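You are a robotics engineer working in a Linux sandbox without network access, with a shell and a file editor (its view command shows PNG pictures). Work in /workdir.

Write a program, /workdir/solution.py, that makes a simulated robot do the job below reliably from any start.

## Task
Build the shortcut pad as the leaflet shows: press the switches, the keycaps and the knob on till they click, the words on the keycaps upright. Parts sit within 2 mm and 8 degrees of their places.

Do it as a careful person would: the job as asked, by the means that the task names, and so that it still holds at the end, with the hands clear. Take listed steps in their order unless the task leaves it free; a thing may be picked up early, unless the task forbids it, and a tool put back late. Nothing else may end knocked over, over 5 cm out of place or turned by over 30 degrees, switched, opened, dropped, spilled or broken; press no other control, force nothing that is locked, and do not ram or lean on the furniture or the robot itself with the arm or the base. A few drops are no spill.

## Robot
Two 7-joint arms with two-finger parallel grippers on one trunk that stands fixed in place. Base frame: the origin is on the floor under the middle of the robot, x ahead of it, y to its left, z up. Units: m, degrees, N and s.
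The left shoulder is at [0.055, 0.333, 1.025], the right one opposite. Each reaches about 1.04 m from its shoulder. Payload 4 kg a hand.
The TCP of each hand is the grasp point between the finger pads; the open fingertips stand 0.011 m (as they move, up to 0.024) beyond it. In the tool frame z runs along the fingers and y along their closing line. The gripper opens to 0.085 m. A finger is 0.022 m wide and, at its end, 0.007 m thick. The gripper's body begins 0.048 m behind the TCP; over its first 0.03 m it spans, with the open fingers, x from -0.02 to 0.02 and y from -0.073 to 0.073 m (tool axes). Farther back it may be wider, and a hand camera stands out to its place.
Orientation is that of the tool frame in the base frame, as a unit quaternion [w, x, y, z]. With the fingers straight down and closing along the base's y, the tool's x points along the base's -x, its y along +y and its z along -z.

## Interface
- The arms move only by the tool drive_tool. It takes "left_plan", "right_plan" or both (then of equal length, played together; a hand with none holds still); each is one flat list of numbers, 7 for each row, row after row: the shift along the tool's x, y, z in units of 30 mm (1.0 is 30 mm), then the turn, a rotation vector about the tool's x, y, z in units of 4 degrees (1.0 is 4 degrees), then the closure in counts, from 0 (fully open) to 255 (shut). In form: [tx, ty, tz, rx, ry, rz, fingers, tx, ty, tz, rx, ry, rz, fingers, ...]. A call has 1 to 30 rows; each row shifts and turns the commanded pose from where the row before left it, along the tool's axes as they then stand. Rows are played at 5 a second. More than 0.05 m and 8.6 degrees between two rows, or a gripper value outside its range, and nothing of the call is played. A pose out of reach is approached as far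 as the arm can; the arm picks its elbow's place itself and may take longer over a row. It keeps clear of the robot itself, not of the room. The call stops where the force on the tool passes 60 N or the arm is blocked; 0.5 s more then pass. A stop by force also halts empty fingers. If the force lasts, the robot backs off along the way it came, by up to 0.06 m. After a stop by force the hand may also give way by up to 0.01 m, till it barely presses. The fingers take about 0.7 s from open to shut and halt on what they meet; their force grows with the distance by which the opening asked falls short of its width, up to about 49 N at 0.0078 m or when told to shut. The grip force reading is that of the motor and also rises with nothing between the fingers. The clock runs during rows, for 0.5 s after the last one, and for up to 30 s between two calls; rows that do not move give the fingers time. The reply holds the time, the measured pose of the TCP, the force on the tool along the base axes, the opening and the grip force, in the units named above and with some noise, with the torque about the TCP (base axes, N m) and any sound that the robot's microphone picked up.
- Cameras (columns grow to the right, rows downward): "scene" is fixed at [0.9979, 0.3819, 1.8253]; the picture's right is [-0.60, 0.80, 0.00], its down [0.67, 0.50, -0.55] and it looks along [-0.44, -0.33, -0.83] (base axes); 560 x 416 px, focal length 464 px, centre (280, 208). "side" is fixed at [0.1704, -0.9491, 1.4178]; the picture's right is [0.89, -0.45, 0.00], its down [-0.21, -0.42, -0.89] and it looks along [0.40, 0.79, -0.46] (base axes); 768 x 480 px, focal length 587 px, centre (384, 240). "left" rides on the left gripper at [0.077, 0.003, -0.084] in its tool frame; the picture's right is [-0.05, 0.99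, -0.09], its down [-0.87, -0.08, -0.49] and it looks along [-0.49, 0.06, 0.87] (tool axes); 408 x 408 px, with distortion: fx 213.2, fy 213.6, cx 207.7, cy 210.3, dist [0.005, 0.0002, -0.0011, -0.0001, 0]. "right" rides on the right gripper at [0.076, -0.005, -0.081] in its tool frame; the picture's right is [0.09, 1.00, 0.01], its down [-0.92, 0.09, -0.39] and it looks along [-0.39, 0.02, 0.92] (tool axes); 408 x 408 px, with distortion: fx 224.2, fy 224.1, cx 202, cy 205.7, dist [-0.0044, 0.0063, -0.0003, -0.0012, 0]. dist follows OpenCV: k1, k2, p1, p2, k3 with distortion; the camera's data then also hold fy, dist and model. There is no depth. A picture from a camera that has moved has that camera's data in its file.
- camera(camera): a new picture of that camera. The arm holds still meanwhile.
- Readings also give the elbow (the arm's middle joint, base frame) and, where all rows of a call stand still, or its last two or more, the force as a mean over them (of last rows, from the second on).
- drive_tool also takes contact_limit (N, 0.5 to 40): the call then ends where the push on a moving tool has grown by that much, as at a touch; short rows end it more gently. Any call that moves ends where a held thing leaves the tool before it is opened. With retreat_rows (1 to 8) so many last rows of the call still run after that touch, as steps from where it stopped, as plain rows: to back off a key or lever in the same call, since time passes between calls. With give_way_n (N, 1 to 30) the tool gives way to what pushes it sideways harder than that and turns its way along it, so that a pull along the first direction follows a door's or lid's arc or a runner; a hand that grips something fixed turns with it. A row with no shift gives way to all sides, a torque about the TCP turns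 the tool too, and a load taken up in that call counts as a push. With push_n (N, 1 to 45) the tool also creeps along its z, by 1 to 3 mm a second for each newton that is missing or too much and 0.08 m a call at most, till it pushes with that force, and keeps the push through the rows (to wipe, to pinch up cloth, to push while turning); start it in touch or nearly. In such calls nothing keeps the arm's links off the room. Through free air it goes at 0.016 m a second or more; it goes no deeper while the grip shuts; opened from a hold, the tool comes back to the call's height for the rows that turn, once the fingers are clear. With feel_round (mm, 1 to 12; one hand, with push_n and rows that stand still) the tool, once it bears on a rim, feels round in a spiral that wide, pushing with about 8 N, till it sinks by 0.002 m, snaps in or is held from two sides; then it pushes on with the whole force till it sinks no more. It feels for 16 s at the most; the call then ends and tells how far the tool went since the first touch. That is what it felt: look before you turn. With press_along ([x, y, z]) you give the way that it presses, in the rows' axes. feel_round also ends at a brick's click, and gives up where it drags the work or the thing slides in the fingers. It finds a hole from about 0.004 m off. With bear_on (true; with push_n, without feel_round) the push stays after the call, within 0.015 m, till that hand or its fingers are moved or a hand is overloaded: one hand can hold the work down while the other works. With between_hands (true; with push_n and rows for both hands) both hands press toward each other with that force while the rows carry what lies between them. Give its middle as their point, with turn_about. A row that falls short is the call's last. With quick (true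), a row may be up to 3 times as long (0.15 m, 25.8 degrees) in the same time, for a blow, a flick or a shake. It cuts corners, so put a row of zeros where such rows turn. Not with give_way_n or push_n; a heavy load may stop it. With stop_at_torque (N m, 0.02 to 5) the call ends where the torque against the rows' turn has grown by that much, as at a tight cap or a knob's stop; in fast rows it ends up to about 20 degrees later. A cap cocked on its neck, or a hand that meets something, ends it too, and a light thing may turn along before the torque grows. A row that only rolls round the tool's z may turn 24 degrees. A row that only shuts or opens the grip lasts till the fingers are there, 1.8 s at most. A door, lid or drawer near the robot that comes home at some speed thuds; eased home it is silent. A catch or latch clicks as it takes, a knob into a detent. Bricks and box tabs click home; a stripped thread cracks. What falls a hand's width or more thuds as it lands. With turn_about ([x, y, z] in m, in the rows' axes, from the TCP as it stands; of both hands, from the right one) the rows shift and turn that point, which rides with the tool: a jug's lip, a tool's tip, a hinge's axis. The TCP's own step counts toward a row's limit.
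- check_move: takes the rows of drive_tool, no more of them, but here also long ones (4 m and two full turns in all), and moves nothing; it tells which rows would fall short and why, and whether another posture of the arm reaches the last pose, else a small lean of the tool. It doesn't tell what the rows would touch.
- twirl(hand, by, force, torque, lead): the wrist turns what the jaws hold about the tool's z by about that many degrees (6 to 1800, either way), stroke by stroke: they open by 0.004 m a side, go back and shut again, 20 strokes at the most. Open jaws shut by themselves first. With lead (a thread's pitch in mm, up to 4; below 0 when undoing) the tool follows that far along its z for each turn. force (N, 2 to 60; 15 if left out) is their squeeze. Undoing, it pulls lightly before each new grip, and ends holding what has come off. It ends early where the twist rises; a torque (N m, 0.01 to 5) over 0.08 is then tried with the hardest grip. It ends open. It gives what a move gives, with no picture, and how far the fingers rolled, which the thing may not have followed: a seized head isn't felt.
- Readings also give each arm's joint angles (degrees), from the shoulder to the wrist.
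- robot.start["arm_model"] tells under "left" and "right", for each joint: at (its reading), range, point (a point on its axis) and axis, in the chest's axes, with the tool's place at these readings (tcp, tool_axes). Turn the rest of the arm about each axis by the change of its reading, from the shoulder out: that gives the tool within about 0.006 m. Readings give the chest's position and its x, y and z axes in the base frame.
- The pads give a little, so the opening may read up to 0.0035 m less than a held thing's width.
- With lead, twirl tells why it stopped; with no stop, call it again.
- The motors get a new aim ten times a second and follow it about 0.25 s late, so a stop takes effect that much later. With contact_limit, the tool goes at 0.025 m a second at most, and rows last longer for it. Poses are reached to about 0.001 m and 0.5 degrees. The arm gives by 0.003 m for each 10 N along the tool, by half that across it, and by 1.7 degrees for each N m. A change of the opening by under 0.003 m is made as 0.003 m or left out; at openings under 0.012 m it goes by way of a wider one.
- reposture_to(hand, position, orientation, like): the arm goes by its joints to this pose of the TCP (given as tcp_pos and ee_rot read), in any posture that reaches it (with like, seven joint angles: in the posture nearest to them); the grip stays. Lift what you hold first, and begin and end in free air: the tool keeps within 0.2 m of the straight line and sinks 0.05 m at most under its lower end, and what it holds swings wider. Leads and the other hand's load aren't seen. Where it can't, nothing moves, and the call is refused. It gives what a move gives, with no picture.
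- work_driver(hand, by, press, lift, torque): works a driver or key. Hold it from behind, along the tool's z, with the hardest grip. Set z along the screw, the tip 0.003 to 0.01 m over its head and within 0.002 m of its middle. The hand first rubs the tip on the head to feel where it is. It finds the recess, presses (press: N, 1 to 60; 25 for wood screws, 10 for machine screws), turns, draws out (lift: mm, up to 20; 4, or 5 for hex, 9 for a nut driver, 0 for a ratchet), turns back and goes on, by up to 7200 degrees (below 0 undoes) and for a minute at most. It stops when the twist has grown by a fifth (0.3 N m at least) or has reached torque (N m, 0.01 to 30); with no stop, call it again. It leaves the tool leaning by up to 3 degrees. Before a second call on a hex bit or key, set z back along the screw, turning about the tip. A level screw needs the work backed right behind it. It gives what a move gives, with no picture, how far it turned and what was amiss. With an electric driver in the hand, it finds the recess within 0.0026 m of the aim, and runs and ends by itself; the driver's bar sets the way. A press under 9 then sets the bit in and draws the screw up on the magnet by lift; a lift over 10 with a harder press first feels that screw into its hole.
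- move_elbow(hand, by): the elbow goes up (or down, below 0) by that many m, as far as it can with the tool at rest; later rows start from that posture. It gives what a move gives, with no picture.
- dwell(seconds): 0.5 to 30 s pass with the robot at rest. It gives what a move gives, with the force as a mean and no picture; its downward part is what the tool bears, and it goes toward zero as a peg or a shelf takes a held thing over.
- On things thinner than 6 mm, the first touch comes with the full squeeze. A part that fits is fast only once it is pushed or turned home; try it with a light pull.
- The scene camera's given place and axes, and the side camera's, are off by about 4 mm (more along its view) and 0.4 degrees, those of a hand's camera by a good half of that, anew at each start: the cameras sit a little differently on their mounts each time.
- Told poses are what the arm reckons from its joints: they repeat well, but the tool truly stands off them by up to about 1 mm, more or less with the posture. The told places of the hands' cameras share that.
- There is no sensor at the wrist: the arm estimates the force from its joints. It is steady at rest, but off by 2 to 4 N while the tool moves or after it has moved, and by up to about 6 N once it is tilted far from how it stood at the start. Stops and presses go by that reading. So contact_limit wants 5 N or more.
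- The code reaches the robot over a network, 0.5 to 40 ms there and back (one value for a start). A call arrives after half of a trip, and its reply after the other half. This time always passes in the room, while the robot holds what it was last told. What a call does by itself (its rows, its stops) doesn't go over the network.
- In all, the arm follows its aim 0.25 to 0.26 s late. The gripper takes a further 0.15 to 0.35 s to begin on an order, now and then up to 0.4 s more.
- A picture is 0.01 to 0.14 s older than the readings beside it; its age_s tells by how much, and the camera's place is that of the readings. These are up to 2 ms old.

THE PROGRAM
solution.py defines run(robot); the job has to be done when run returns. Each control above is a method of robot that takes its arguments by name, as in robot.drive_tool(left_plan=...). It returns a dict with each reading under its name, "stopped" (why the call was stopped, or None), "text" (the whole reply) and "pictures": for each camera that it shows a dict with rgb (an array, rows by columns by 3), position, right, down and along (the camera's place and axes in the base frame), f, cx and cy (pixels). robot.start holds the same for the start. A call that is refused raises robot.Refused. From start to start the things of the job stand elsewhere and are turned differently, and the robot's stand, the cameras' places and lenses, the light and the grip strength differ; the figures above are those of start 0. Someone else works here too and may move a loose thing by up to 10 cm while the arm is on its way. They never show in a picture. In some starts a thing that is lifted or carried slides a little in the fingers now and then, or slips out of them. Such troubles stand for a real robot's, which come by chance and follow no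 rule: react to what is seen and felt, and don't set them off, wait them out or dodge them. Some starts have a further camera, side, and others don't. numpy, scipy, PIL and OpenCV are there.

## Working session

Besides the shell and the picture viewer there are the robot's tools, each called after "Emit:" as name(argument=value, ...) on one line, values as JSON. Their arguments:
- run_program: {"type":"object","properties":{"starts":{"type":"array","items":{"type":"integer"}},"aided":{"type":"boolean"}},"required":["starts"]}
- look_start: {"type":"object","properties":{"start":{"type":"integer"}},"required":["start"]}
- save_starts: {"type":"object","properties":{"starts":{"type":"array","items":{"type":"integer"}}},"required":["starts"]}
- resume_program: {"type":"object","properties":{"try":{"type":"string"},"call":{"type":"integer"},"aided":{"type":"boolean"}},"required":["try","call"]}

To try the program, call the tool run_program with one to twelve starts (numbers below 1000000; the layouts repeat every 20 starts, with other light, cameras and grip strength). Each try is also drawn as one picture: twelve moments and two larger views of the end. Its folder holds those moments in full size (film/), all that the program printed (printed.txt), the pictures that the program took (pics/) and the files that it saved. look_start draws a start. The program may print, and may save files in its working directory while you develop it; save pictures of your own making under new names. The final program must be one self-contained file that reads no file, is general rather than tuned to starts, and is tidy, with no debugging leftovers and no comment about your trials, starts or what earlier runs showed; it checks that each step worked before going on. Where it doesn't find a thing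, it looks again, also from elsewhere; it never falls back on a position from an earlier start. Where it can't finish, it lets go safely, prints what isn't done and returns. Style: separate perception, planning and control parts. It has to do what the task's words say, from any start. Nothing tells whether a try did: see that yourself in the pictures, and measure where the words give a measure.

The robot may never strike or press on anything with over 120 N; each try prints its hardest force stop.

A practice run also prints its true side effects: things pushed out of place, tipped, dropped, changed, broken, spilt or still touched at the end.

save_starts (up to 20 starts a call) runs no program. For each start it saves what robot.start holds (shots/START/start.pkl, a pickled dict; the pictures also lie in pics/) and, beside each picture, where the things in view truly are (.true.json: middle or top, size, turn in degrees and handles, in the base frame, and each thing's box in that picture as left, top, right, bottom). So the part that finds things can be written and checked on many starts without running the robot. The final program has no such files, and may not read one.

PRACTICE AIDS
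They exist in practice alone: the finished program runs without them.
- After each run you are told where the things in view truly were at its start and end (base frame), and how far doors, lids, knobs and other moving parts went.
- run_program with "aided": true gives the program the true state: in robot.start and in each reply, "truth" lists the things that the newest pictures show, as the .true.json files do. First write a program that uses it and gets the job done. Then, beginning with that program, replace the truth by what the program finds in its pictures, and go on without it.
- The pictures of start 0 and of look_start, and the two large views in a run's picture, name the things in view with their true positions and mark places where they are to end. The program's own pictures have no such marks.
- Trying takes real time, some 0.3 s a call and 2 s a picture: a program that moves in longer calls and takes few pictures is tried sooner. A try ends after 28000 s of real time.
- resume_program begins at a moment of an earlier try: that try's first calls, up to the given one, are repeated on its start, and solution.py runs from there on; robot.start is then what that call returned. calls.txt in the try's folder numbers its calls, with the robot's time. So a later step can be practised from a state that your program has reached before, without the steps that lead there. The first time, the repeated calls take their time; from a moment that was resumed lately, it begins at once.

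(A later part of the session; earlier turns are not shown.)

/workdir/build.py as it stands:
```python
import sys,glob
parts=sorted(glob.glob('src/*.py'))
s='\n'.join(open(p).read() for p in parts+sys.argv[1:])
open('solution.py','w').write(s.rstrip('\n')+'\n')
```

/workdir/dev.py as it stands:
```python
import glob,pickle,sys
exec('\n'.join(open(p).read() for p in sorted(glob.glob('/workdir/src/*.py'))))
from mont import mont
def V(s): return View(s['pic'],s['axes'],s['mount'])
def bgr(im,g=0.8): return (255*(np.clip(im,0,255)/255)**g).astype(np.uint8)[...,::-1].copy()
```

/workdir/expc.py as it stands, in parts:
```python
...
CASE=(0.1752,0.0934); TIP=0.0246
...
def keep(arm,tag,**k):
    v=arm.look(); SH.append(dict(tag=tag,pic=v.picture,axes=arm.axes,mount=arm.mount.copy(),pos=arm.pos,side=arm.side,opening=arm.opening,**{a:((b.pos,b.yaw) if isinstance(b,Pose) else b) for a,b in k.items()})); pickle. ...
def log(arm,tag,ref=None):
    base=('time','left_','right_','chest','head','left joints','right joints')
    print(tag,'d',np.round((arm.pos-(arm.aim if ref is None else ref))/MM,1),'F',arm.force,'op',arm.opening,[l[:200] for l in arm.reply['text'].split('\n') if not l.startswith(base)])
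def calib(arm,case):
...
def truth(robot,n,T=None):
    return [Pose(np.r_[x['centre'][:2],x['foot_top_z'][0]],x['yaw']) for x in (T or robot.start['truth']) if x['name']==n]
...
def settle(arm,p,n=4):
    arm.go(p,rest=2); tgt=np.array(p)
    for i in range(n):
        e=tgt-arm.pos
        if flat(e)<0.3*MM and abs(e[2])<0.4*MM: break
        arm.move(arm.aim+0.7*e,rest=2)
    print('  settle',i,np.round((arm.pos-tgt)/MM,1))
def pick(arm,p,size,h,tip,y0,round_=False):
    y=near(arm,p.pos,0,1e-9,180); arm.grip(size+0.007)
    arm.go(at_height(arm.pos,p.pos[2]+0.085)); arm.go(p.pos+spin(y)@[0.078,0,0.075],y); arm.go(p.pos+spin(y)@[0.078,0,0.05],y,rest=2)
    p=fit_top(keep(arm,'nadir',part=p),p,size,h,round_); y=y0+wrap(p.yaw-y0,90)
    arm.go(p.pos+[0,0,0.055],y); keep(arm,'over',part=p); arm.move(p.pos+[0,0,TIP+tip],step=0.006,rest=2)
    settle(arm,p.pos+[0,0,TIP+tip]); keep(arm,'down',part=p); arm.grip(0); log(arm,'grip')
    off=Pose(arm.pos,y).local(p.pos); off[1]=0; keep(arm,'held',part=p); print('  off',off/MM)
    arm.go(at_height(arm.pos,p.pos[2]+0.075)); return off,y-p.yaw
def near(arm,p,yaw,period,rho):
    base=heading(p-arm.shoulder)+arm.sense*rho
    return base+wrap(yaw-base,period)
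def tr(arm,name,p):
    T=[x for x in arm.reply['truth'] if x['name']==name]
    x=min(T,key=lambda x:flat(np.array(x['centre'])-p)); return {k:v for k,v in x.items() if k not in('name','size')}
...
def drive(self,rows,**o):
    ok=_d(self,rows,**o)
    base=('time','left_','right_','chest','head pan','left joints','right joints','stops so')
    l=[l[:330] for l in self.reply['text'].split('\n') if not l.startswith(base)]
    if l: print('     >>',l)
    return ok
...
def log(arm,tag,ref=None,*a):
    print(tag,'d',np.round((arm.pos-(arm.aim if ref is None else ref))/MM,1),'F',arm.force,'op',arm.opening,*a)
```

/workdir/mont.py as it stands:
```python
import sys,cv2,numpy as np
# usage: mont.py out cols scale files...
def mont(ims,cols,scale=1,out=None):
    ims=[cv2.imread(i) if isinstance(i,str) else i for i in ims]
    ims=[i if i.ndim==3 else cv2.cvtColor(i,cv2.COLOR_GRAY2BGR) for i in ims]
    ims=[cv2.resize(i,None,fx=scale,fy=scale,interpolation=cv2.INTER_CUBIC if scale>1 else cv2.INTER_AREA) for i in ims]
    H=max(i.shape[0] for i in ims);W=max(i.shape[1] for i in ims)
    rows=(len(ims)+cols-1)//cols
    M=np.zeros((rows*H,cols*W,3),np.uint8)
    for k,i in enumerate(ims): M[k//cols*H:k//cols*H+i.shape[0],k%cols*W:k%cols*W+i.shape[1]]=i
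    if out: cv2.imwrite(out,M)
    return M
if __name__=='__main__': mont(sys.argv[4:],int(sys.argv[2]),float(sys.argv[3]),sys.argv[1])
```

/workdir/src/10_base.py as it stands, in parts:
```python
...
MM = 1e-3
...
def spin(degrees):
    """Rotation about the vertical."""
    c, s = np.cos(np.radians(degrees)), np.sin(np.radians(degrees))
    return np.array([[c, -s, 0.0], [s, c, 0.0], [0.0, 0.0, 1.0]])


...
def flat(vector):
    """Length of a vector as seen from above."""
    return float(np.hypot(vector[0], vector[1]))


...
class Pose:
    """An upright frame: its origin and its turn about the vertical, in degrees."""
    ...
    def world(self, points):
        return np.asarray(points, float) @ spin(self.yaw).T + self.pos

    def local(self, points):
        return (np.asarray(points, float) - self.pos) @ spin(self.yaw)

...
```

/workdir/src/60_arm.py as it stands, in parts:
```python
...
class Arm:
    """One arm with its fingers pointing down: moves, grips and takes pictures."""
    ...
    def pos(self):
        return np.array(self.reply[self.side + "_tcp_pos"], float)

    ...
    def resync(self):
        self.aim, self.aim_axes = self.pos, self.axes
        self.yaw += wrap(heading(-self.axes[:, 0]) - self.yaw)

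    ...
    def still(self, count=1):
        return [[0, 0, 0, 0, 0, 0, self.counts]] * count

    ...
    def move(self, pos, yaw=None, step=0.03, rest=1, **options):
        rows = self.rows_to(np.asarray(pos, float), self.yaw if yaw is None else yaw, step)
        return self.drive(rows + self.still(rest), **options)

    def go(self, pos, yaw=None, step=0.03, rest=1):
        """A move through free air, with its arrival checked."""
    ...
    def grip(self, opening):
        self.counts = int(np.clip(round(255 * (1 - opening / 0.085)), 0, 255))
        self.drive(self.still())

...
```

```bash
cd /workdir && grep -v '^$' runs/011_start13/printed.txt | cut -c1-330 | sed -n '1,14p;60,125p'
```

```text
touch d [ 0.3 -0.3  3.6] F [-1.  -1.1  5.9] op 0.0
calib Pose(pos=array([ 0.626541  , -0.02683989,  0.8785    ]), yaw=np.float64(-74.1034315809545)) [-0.04  0.6   0.36 -0.18  0.24 -0.11] 0.20467798515538088
  settle 3 [ 0.1  0.2 -0.7]
grip d [ 1.  -0.2  0.6] F [ 0.6 -2.9  1.8] op 0.0152
  off [  0.19728688   0.         -30.5       ]
  settle 3 [-0.4 -0.1 -0.3]
     >> ['the right tool went since the first touch: [0.0, -0.0001, -0.0009]', 'heard: snap', 'stopped in row 5 (right hand): it sank and bears again, or is held from two sides; the commanded pose is now the measured one']
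 feel d [-0.4  0.3 -5.2] F [ 1.5 -2.  -0.3] op 0.0152
  settle 2 [ 0.1 -0.2  0.4]
grip d [ 0.7 -0.1 -0.5] F [-0.9 -0.1  0. ] op 0.0147
  off [ -0.16364769   0.         -31.5       ]
  settle 3 [ 0.2 -0.3  0.3]
     >> ['the right tool went since the first touch: [-0.0002, -0.0001, -0.001]', 'heard: snap', 'stopped in row 5 (right hand): it sank and bears again, or is held from two sides; the commanded pose is now the measured one']
 feel d [-0.4  0.6 -5.2] F [2.1 0.3 2.2] op 0.0152
 down 5 d [ 0.4 -0.1 -1.9] F [0.8 0.3 1.2] op 0.02 [[0.639, 0.0, 0.894], -75.0, 0, [0.889, 0.9]]
 down 8 d [ 0.5 -0.1 -2. ] F [0.3 0.8 5.1] op 0.02 [[0.639, 0.0, 0.894], -75.0, 0, [0.888, 0.9]]
 down 11 d [ 0.5 -0.1 -2. ] F [-0.8  1.3  8.7] op 0.02 [[0.639, 0.0, 0.894], -75.0, 0, [0.888, 0.899]]
 down 14 d [ 0.5 -0.  -2.1] F [-1.7  2.  12.3] op 0.02 [[0.639, 0.0, 0.894], -75.0, 0, [0.888, 0.899]]
     >> ['the left tool went since the first touch: [0.0, 0.0021, 0.0]']
 feel d [ 0.7  2.3 -2.2] F [ 0.7 -5.3  7.8] op 0.02 [[0.639, 0.002, 0.894], -75.0, 1, [0.888, 0.9]]
     >> ['heard: snap']
 push d [ 0.   2.  -3.5] F [-8.8  1.2 39.2] op 0.02 [[0.639, 0.002, 0.893], -74.0, 1, [0.887, 0.898]]
open d [ 0.   1.9 -3.7] F [0.1 0.  0. ] op 0.0268 [[0.639, 0.001, 0.893], -75.0, 0, [0.887, 0.898]]
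=== yellow keycap 0 0.8
  settle 3 [-0.3  0.4  0.4]
grip d [-0.4  0.4  1.5] F [0.4 1.  1.2] op 0.02
  off [ -0.36351003   0.         -27.9       ]
  settle 3 [ 0.8 -0.1 -0.1]
 down 5 d [ 0.8 -0.3  0.6] F [-0.1  2.   4.2] op 0.02 [[0.649, -0.037, 0.897], -74.0, 0, [0.891, 0.902]]
 down 8 d [ 0.8 -0.3  0.6] F [-0.3  2.2  7.8] op 0.02 [[0.649, -0.037, 0.897], -74.0, 0, [0.891, 0.902]]
 down 11 d [ 0.8 -0.3  0.6] F [-1.5  2.8 12.7] op 0.02 [[0.649, -0.037, 0.897], -74.0, 1, [0.891, 0.902]]
 down 14 d [ 0.9 -0.3  0.6] F [-2.5  3.5 16.2] op 0.02 [[0.649, -0.037, 0.897], -74.0, 1, [0.891, 0.902]]
     >> ['the left tool went since the first touch: [-0.0006, 0.0042, -0.004]', 'heard: snap', 'stopped in row 5 (left hand): it sank and bears again, or is held from two sides; the commanded pose is now the measured one']
 feel d [ 0.3  4.  -3.4] F [1.3 0.9 1.7] op 0.02 [[0.648, -0.033, 0.893], -74.0, 0, [0.887, 0.898]]
 push d [ 0.1  4.1 -3.7] F [-10.3   9.4  40.1] op 0.02 [[0.648, -0.033, 0.893], -74.0, 0, [0.887, 0.898]]
open d [ 0.1  4.  -3.9] F [0.4 1.4 1.1] op 0.0268 [[0.648, -0.033, 0.893], -74.0, 0, [0.887, 0.898]]
=== white keycap 1.5 0
  settle 1 [ 0.  -0.2 -0. ]
grip d [0.7 0.2 0.2] F [0.8 1.7 1.8] op 0.02
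  off [  0.16589531   0.         -27.7       ]
  settle 3 [ 0.2  0.1 -0.1]
 down 5 d [0.  0.1 0.4] F [-0.1  1.6  4.5] op 0.02 [[0.593, 0.026, 0.896], -74.0, 0, [0.891, 0.902]]
 down 8 d [0.  0.4 0.1] F [-1.1  2.5  8.7] op 0.02 [[0.593, 0.026, 0.896], -74.0, 0, [0.891, 0.902]]
     >> ['heard: snap']
 down 11 d [ 0.3  0.9 -3.1] F [-0.7  2.9  9. ] op 0.02 [[0.593, 0.027, 0.893], -74.0, 0, [0.887, 0.898]]
 down 14 d [ 0.2  0.8 -3.2] F [-1.9  3.8 13.4] op 0.02 [[0.593, 0.027, 0.893], -74.0, 0, [0.887, 0.898]]
     >> ['the left tool went since the first touch: [0.0007, 0.0025, -0.0002]']
 feel d [ 1.   3.4 -3.3] F [0.8 4.  9.4] op 0.02 [[0.593, 0.03, 0.893], -74.0, 1, [0.887, 0.899]]
 push d [ 0.8  3.3 -3.6] F [-8.   9.9 40.9] op 0.02 [[0.593, 0.03, 0.893], -74.0, 0, [0.887, 0.898]]
open d [ 0.8  3.3 -3.8] F [ 0.  -0.5  1.1] op 0.0268 [[0.593, 0.03, 0.893], -75.0, 0, [0.887, 0.898]]
=== red keycap 0 -1.5
  settle 0 [-0.2  0.   0.1]
grip d [-0.2  0.   0.1] F [0.  0.4 2.5] op 0.02
  off [ -0.04192658   0.         -27.7       ]
  settle 3 [ 0.2  0.  -0.5]
 down 5 d [0.3 0.1 0.6] F [-1.4  1.5  5.5] op 0.02 [[0.605, -0.01, 0.897], -74.0, 0, [0.891, 0.902]]
 down 8 d [0.4 0.  0.6] F [-2.5  2.3  9.3] op 0.02 [[0.605, -0.01, 0.897], -74.0, 0, [0.891, 0.902]]
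 down 11 d [0.4 0.  0.6] F [-2.4  1.9 12.4] op 0.02 [[0.605, -0.011, 0.897], -74.0, 1, [0.891, 0.902]]
 down 14 d [0.5 0.  0.6] F [-3.2  2.5 16.4] op 0.02 [[0.605, -0.011, 0.897], -74.0, 1, [0.891, 0.902]]
     >> ['the left tool went since the first touch: [-0.003, 0.0052, -0.004]', 'heard: snap', 'stopped in row 5 (left hand): it sank and bears again, or is held from two sides; the commanded pose is now the measured one']
 feel d [-2.1  4.9 -3.3] F [ 1.3 -0.1  0.8] op 0.02 [[0.602, -0.006, 0.893], -74.0, 1, [0.887, 0.899]]
 push d [-2.2  4.8 -3.7] F [-12.   10.   39.1] op 0.02 [[0.602, -0.006, 0.893], -74.0, 1, [0.887, 0.899]]
open d [-2.2  4.8 -3.8] F [0.4 0.8 0.5] op 0.0268 [[0.603, -0.006, 0.893], -74.0, 0, [0.887, 0.898]]
=== purple keycap -2 1.5
  settle 3 [ 0.  -0.5 -0.7]
grip d [ 0.  -0.7 -1.1] F [ 0.3 -0.2  1.8] op 0.02
  off [  0.52203006   0.         -27.        ]
  settle 1 [0.2 0.1 0.3]
 down 5 d [ 0.4 -0.1  0.7] F [-0.1  0.5  4.1] op 0.02 [[0.613, -0.049, 0.897], -74.0, 0, [0.891, 0.902]]
 down 8 d [ 0.4 -0.1  0.7] F [-1.4  1.4  8.9] op 0.02 [[0.613, -0.049, 0.897], -74.0, 0, [0.891, 0.902]]
 down 11 d [ 0.5 -0.2  0.7] F [-2.3  2.  12.6] op 0.02 [[0.613, -0.049, 0.897], -74.0, 0, [0.891, 0.902]]
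 down 14 d [ 0.6 -0.2  0.7] F [-1.6  1.3 15.5] op 0.02 [[0.613, -0.049, 0.897], -74.0, 0, [0.891, 0.902]]
     >> ['the left tool went since the first touch: [-0.0048, -0.0106, -0.0105]', 'stopped in row 5 (left hand): it sank and bears again, or is held from two sides; the commanded pose is now the measured one']
 feel d [ -4.4 -10.8 -10. ] F [ 0.7 -0.4  3. ] op 0.02 [[0.609, -0.06, 0.886], -74.0, 2, [0.881, 0.892]]
 push d [ -1.9 -12.8 -11.1] F [-5.5  4.4 39.1] op 0.02 [[0.611, -0.062, 0.885], -74.0, 0, [0.88, 0.891]]
open d [ -1.4 -12.5 -11.4] F [0.7 0.1 2.4] op 0.0268 [[0.61, -0.062, 0.885], -74.0, 0, [0.88, 0.891]]
=== volume knob 0 0
  settle 3 [-0.6  0.2 -0.3]
grip d [-0.7  0.1  1.3] F [0.3 1.  0.9] op 0.0268
  off [ -0.2197372   0.        -29.5      ]
```

```bash
cd /workdir && cat > e4.py <<'E'
def main(robot):
    L,R=Arm(robot,'left'),Arm(robot,'right')
    c0=truth(robot,'shortcut pad case')[0]; c0.pos[2]+=0.019
    R.move([0.35,-0.3,1.2])
    L.go(c0.world([0,0,.1]),60)
    case=calib(L,c0)
    name='volume knob'
    p=truth(robot,name)[0]; p.pos[2]=case.pos[2]-.0155
    off,rel=pick(L,p,.0263,.017,.005,90,True)
    seat=case.world([.061,0,0.012]); y=near(L,seat,case.yaw+rel,90,165); tgt0=seat-spin(y)@off
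    t=lambda:list(tr(L,name,seat).values())
    for dx,dy in ((0,0),(1,0),(-1,0),(0,1),(0,-1),(2,0),(-2,0),(0,2),(0,-2),(0,0)):
        tgt=tgt0+spin(y)@[dx*MM,dy*MM,0]
        L.go(tgt+[0,0,.010],y); settle(L,tgt+[0,0,.003]); 
        if dx==dy==0: keep(L,'hover',case=case)
        a=L.aim.copy()
        for d in (6,9,11):
            L.move(a-[0,0,d*MM],step=0.002,rest=2); log(L,f' {dx},{dy} down {d}',tgt,t())
    for f in (8,12,20,30,40):
        L.drive(L.still(10),push_n=f); log(L,f' push {f}',tgt,t())
    L.resync(); L.grip(L.opening+0.007); log(L,'open',tgt,t()); L.go(tgt+[0,0,.025]); keep(L,'placed',case=case)
    y=near(L,case.pos,case.yaw,90,180);L.go(case.world([0,0,.06])+spin(y)@[0.078,0,0],y,rest=2); keep(L,'end',case=case)
E
python3 build.py expc.py e4.py
```

```text
(no output)
```

Emit:
run_program(starts=[18], aided=true)

```text
start 18: the program ran to its end; ended at 164 s after 127 calls; force stops 0; side effects: none; picture: runs/012_start18/film.png
truly, at the start (base frame, m): shortcut pad case middle [0.544, -0.004, 0.867], turned -76.0 degrees; key switch middle [0.613, -0.16, 0.864], turned -133.0 degrees; key switch middle [0.624, -0.195, 0.864], turned -11.0 degrees; key switch middle [0.634, -0.25, 0.864], turned -87.0 degrees; key switch middle [0.561, -0.168, 0.864], turned 82.0 degrees; key switch middle [0.545, -0.201, 0.864], turned 25.0 degrees; key switch middle [0.576, -0.258, 0.864], turned -157.0 degrees; blue keycap middle [0.471, 0.267, 0.861], turned -123.0 degrees; green keycap middle [0.537, 0.343, 0.861], turned 124.0 degrees; yellow keycap middle [0.489, 0.313, 0.861], turned -57.0 degrees; white keycap middle [0.541, 0.285, 0.861], turned -171.0 degrees; red keycap middle [0.537, 0.245, 0.861], turned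 111.0 degrees; purple keycap middle [0.475, 0.22, 0.861], turned -54.0 degrees; volume knob middle [0.509, 0.171, 0.864], turned -45.0 degrees; keycap tray middle [0.512, 0.254, 0.866], turned -85.0 degrees; sleeved wire on its holder middle [0.691, 0.194, 0.861], turned -34.0 degrees
truly, at the end (base frame, m): shortcut pad case middle [0.64, 0.005, 0.867], turned -77.0 degrees; key switch middle [0.613, -0.16, 0.864], turned -133.0 degrees; key switch middle [0.624, -0.195, 0.864], turned -11.0 degrees; key switch middle [0.634, -0.25, 0.864], turned -87.0 degrees; key switch middle [0.561, -0.168, 0.864], turned 82.0 degrees; key switch middle [0.545, -0.201, 0.864], turned 25.0 degrees; key switch middle [0.576, -0.258, 0.864], turned -157.0 degrees; blue keycap middle [0.471, 0.267, 0.861], turned -123.0 degrees; green keycap middle [0.536, 0.343, 0.861], turned 124.0 degrees; yellow keycap middle [0.489, 0.312, 0.861], turned -57.0 degrees; white keycap middle [0.541, 0.285, 0.861], turned -171.0 degrees; red keycap middle [0.537, 0.245, 0.861], turned 111.0 degrees; purple keycap middle [0.475, 0.22, 0.861], turned -54.0 degrees; volume knob middle [0.556, -0.065, 0.86], turned -72.0 degrees; keycap tray middle [0.512, 0.254, 0.866], turned -85.0 degrees; sleeved wire on its holder middle [0.691, 0.194, 0.861], turned -34.0 degrees
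```

```bash
cd /workdir && grep -v '^$' runs/012_start18/printed.txt | cut -c1-230 | head -30; cat runs/012_start18/calls.txt | cut -c1-120 | head -50
```

```text
touch d [ 0.3 -0.  -0.4] F [0.6 0.1 0.6] op 0.0
calib Pose(pos=array([ 0.53938568, -0.00512484,  0.8743    ]), yaw=np.float64(-72.5057647817799)) [ 0.08  2.5   4.38  0.36  1.47 -5.12] 0.12659363294923232
  settle 3 [ 0.2  0.3 -0.7]
grip d [-0.3 -0.2  0.4] F [ 0.4 -0.1  0.3] op 0.0268
  off [ -0.21657262   0.         -29.        ]
  settle 2 [ 0.  -0.1  0.1]
 0,0 down 6 d [ 0.   0.4 -3.1] F [-1.  -0.8 -0.6] op 0.0268 [[0.558, -0.062, 0.888], -71.0, 0, [0.88, 0.897]]
 0,0 down 9 d [ 0.2  0.2 -6. ] F [-1.6 -0.6 -0.2] op 0.0268 [[0.558, -0.062, 0.885], -71.0, 0, [0.877, 0.894]]
 0,0 down 11 d [ 0.   0.3 -8.1] F [-1.  -0.6  0.1] op 0.0268 [[0.558, -0.062, 0.883], -71.0, 0, [0.875, 0.892]]
  settle 0 [-0.2  0.   0.2]
 1,0 down 6 d [ 0.2  0.1 -2.8] F [ 0.6  0.8 -0.3] op 0.0268 [[0.558, -0.061, 0.889], -71.0, 0, [0.88, 0.897]]
 1,0 down 9 d [ 0.3  0.2 -5.9] F [ 0.4 -0.1 -0.7] op 0.0268 [[0.558, -0.061, 0.885], -71.0, 0, [0.877, 0.894]]
 1,0 down 11 d [ 0.4  0.1 -8.2] F [ 1.2  0.1 -0.4] op 0.0268 [[0.558, -0.062, 0.883], -71.0, 0, [0.875, 0.892]]
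  settle 2 [-0.2 -0.   0.4]
 -1,0 down 6 d [ 0.   0.2 -3. ] F [-0.2 -0.2 -1.1] op 0.0268 [[0.558, -0.064, 0.888], -71.0, 0, [0.88, 0.897]]
 -1,0 down 9 d [ 0.2 -0.3 -5.7] F [-0.5  0.4 -0.9] op 0.0268 [[0.558, -0.064, 0.886], -71.0, 0, [0.877, 0.894]]
 -1,0 down 11 d [ 0.3 -0.  -8. ] F [-0.8 -0.1 -0.2] op 0.0268 [[0.558, -0.064, 0.883], -71.0, 0, [0.875, 0.892]]
  settle 2 [-0.2 -0.   0. ]
 0,1 down 6 d [-0.2  0.1 -2.6] F [-2.  -0.7  0.1] op 0.0268 [[0.557, -0.063, 0.889], -71.0, 0, [0.88, 0.897]]
 0,1 down 9 d [-0.  -0.  -6.2] F [-2.6 -1.1 -0.4] op 0.0268 [[0.557, -0.063, 0.885], -71.0, 0, [0.877, 0.894]]
 0,1 down 11 d [ 0.2 -0.  -8. ] F [-2.2 -0.5  0.1] op 0.0268 [[0.557, -0.063, 0.883], -71.0, 0, [0.875, 0.892]]
  settle 3 [0.5 0.2 0.1]
 0,-1 down 6 d [ 0.6  0.1 -2.2] F [-1.8 -0.8  0.5] op 0.0268 [[0.559, -0.062, 0.889], -71.0, 0, [0.88, 0.898]]
 0,-1 down 9 d [ 0.6  0.3 -5.4] F [-0.9 -0.3  1.3] op 0.0268 [[0.559, -0.062, 0.886], -71.0, 0, [0.877, 0.894]]
 0,-1 down 11 d [ 0.6  0.4 -7.9] F [-0.2 -0.6  1.1] op 0.0268 [[0.559, -0.062, 0.883], -71.0, 0, [0.875, 0.892]]
  settle 3 [-0.1 -0.2 -1.1]
 2,0 down 6 d [-0.5 -0.3 -3.7] F [-1.3 -1.9 -1.2] op 0.0268 [[0.557, -0.061, 0.888], -71.0, 0, [0.879, 0.896]]
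 2,0 down 9 d [-0.4 -0.3 -6.3] F [-1.  -1.9  0.2] op 0.0268 [[0.557, -0.061, 0.885], -71.0, 0, [0.876, 0.894]]
 2,0 down 11 d [-0.2 -0.2 -8.4] F [-0.8 -1.4 -0.7] op 0.0268 [[0.557, -0.061, 0.883], -71.0, 0, [0.874, 0.892]]
  settle 1 [ 0.1 -0.2  0.4]
1 2.0 s drive_tool
2 4.7 s drive_tool
3 6.6 s drive_tool
4 6.7 s camera
5 9.6 s drive_tool
6 9.6 s camera
7 11.2 s drive_tool
8 11.2 s camera
9 14.5 s drive_tool
10 14.6 s camera
11 16.1 s drive_tool
12 16.1 s camera
13 19.5 s drive_tool
14 19.5 s camera
15 22.8 s drive_tool
16 22.9 s camera
17 24.9 s drive_tool
18 28.1 s drive_tool
19 30.4 s drive_tool
20 31.5 s drive_tool
21 32.8 s drive_tool
22 33.8 s drive_tool
23 36.3 s drive_tool
24 37.4 s drive_tool
25 37.5 s camera
26 39.0 s drive_tool
27 39.0 s camera
28 41.0 s drive_tool
29 42.1 s drive_tool
30 43.2 s drive_tool
31 44.4 s drive_tool
32 45.5 s drive_tool
33 46.6 s drive_tool
34 46.6 s camera
35 47.8 s drive_tool
36 47.8 s camera
37 49.0 s drive_tool
38 51.3 s drive_tool
39 52.4 s drive_tool
40 53.5 s drive_tool
41 54.7 s drive_tool
42 54.7 s camera
43 56.5 s drive_tool
44 57.8 s drive_tool
45 59.1 s drive_tool
46 60.0 s drive_tool
47 61.2 s drive_tool
48 62.9 s drive_tool
49 64.2 s drive_tool
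50 65.6 s drive_tool
```

View /workdir/runs/012_start18/film.png

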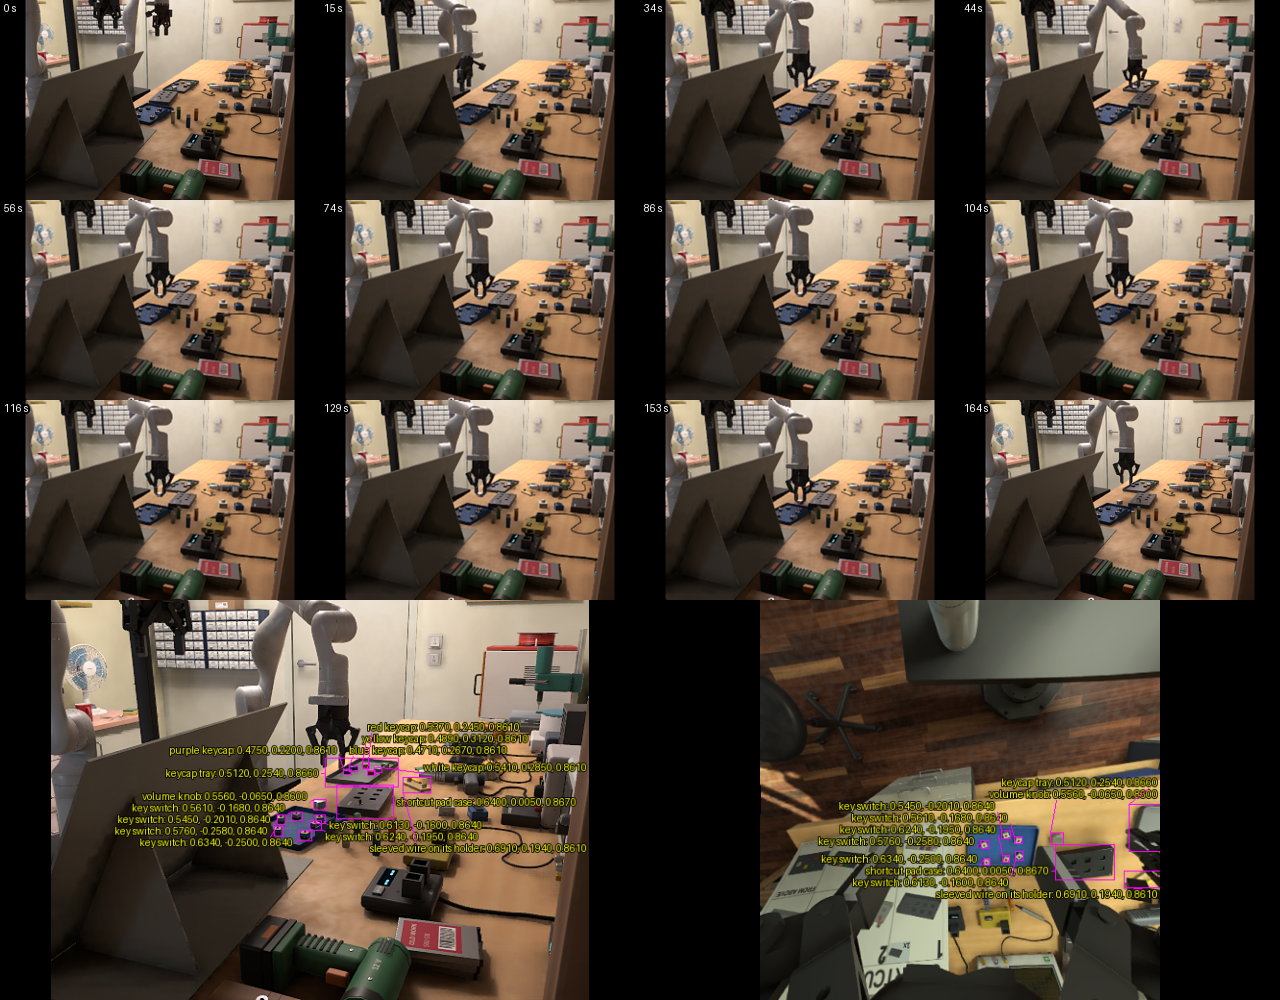

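```bash
cd /workdir
python3 - <<'E'
import pickle
from dev import *
S=pickle.load(open('runs/012_start18/shots.pkl','rb'))
mont([s['pic']['rgb'][...,::-1].copy() for s in S[:8]],4,1,'pics/m.png')
for s in S[:8]: print(s['tag'],s['pos'],s['opening'])
E
```

```text
cal [0.5864 0.0198 0.9199] 0.0852
cal [0.5348 0.0328 0.92  ] 0.0852
cal [0.5154 0.1103 0.92  ] 0.0852
cal [ 0.4781 -0.0619  0.9198] 0.0852
cal [0.4596 0.0156 0.96  ] 0.0852
cal [ 0.5629 -0.0794  0.9196] 0.0852
cal [ 0.4685 -0.0233  0.9202] 0.0852
nadir [0.4356 0.197  0.909 ] 0.0328
```

View /workdir/pics/m.png

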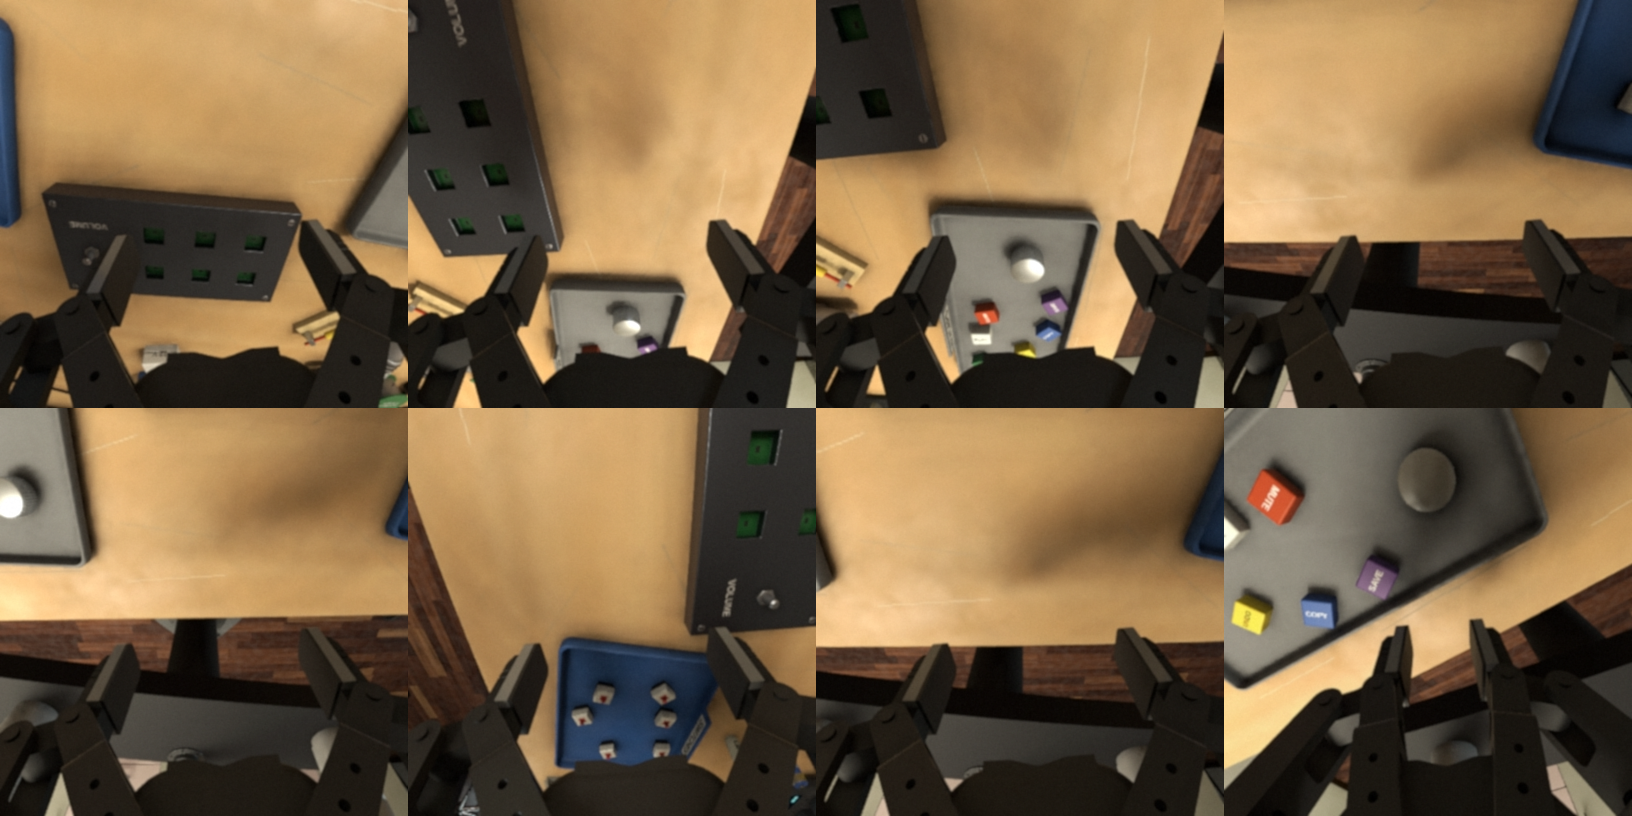

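Emit:
run_program(starts=[10], aided=true)

```text
start 10: the program ran to its end; ended at 167 s after 131 calls; force stops 0; side effects: none; picture: runs/013_start10/film.png
truly, at the start (base frame, m): shortcut pad case middle [0.546, -0.067, 0.869], turned -74.0 degrees; key switch middle [0.62, -0.22, 0.865], turned -40.0 degrees; key switch middle [0.601, -0.269, 0.865], turned -136.0 degrees; key switch middle [0.596, -0.322, 0.865], turned 4.0 degrees; key switch middle [0.545, -0.215, 0.865], turned -98.0 degrees; key switch middle [0.54, -0.273, 0.865], turned -83.0 degrees; key switch middle [0.553, -0.315, 0.865], turned 61.0 degrees; blue keycap middle [0.57, 0.197, 0.862], turned -27.0 degrees; green keycap middle [0.527, 0.245, 0.862], turned -83.0 degrees; yellow keycap middle [0.57, 0.253, 0.862], turned 65.0 degrees; white keycap middle [0.596, 0.171, 0.862], turned 152.0 degrees; red keycap middle [0.517, 0.193, 0.862], turned -112.0 degrees; purple keycap middle [0.552, 0.145, 0.862], turned -36.0 degrees; volume knob middle [0.556, 0.092, 0.865], turned -97.0 degrees; keycap tray middle [0.567, 0.175, 0.867], turned -86.0 degrees; sleeved wire on its holder middle [0.73, 0.023, 0.863], turned -35.0 degrees
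truly, at the end (base frame, m): shortcut pad case middle [0.545, -0.067, 0.869], turned -75.0 degrees; key switch middle [0.62, -0.22, 0.865], turned -40.0 degrees; key switch middle [0.601, -0.269, 0.865], turned -136.0 degrees; key switch middle [0.596, -0.322, 0.865], turned 4.0 degrees; key switch middle [0.545, -0.215, 0.865], turned -98.0 degrees; key switch middle [0.54, -0.273, 0.865], turned -83.0 degrees; key switch middle [0.553, -0.315, 0.865], turned 61.0 degrees; blue keycap middle [0.57, 0.197, 0.862], turned -27.0 degrees; green keycap middle [0.527, 0.245, 0.862], turned -83.0 degrees; yellow keycap middle [0.57, 0.253, 0.862], turned 65.0 degrees; white keycap middle [0.596, 0.171, 0.862], turned 152.0 degrees; red keycap middle [0.517, 0.193, 0.862], turned -112.0 degrees; purple keycap middle [0.552, 0.145, 0.862], turned -36.0 degrees; volume knob middle [0.561, -0.125, 0.883], turned -62.0 degrees; keycap tray middle [0.567, 0.175, 0.867], turned -86.0 degrees; sleeved wire on its holder middle [0.73, 0.023, 0.863], turned -35.0 degrees
```

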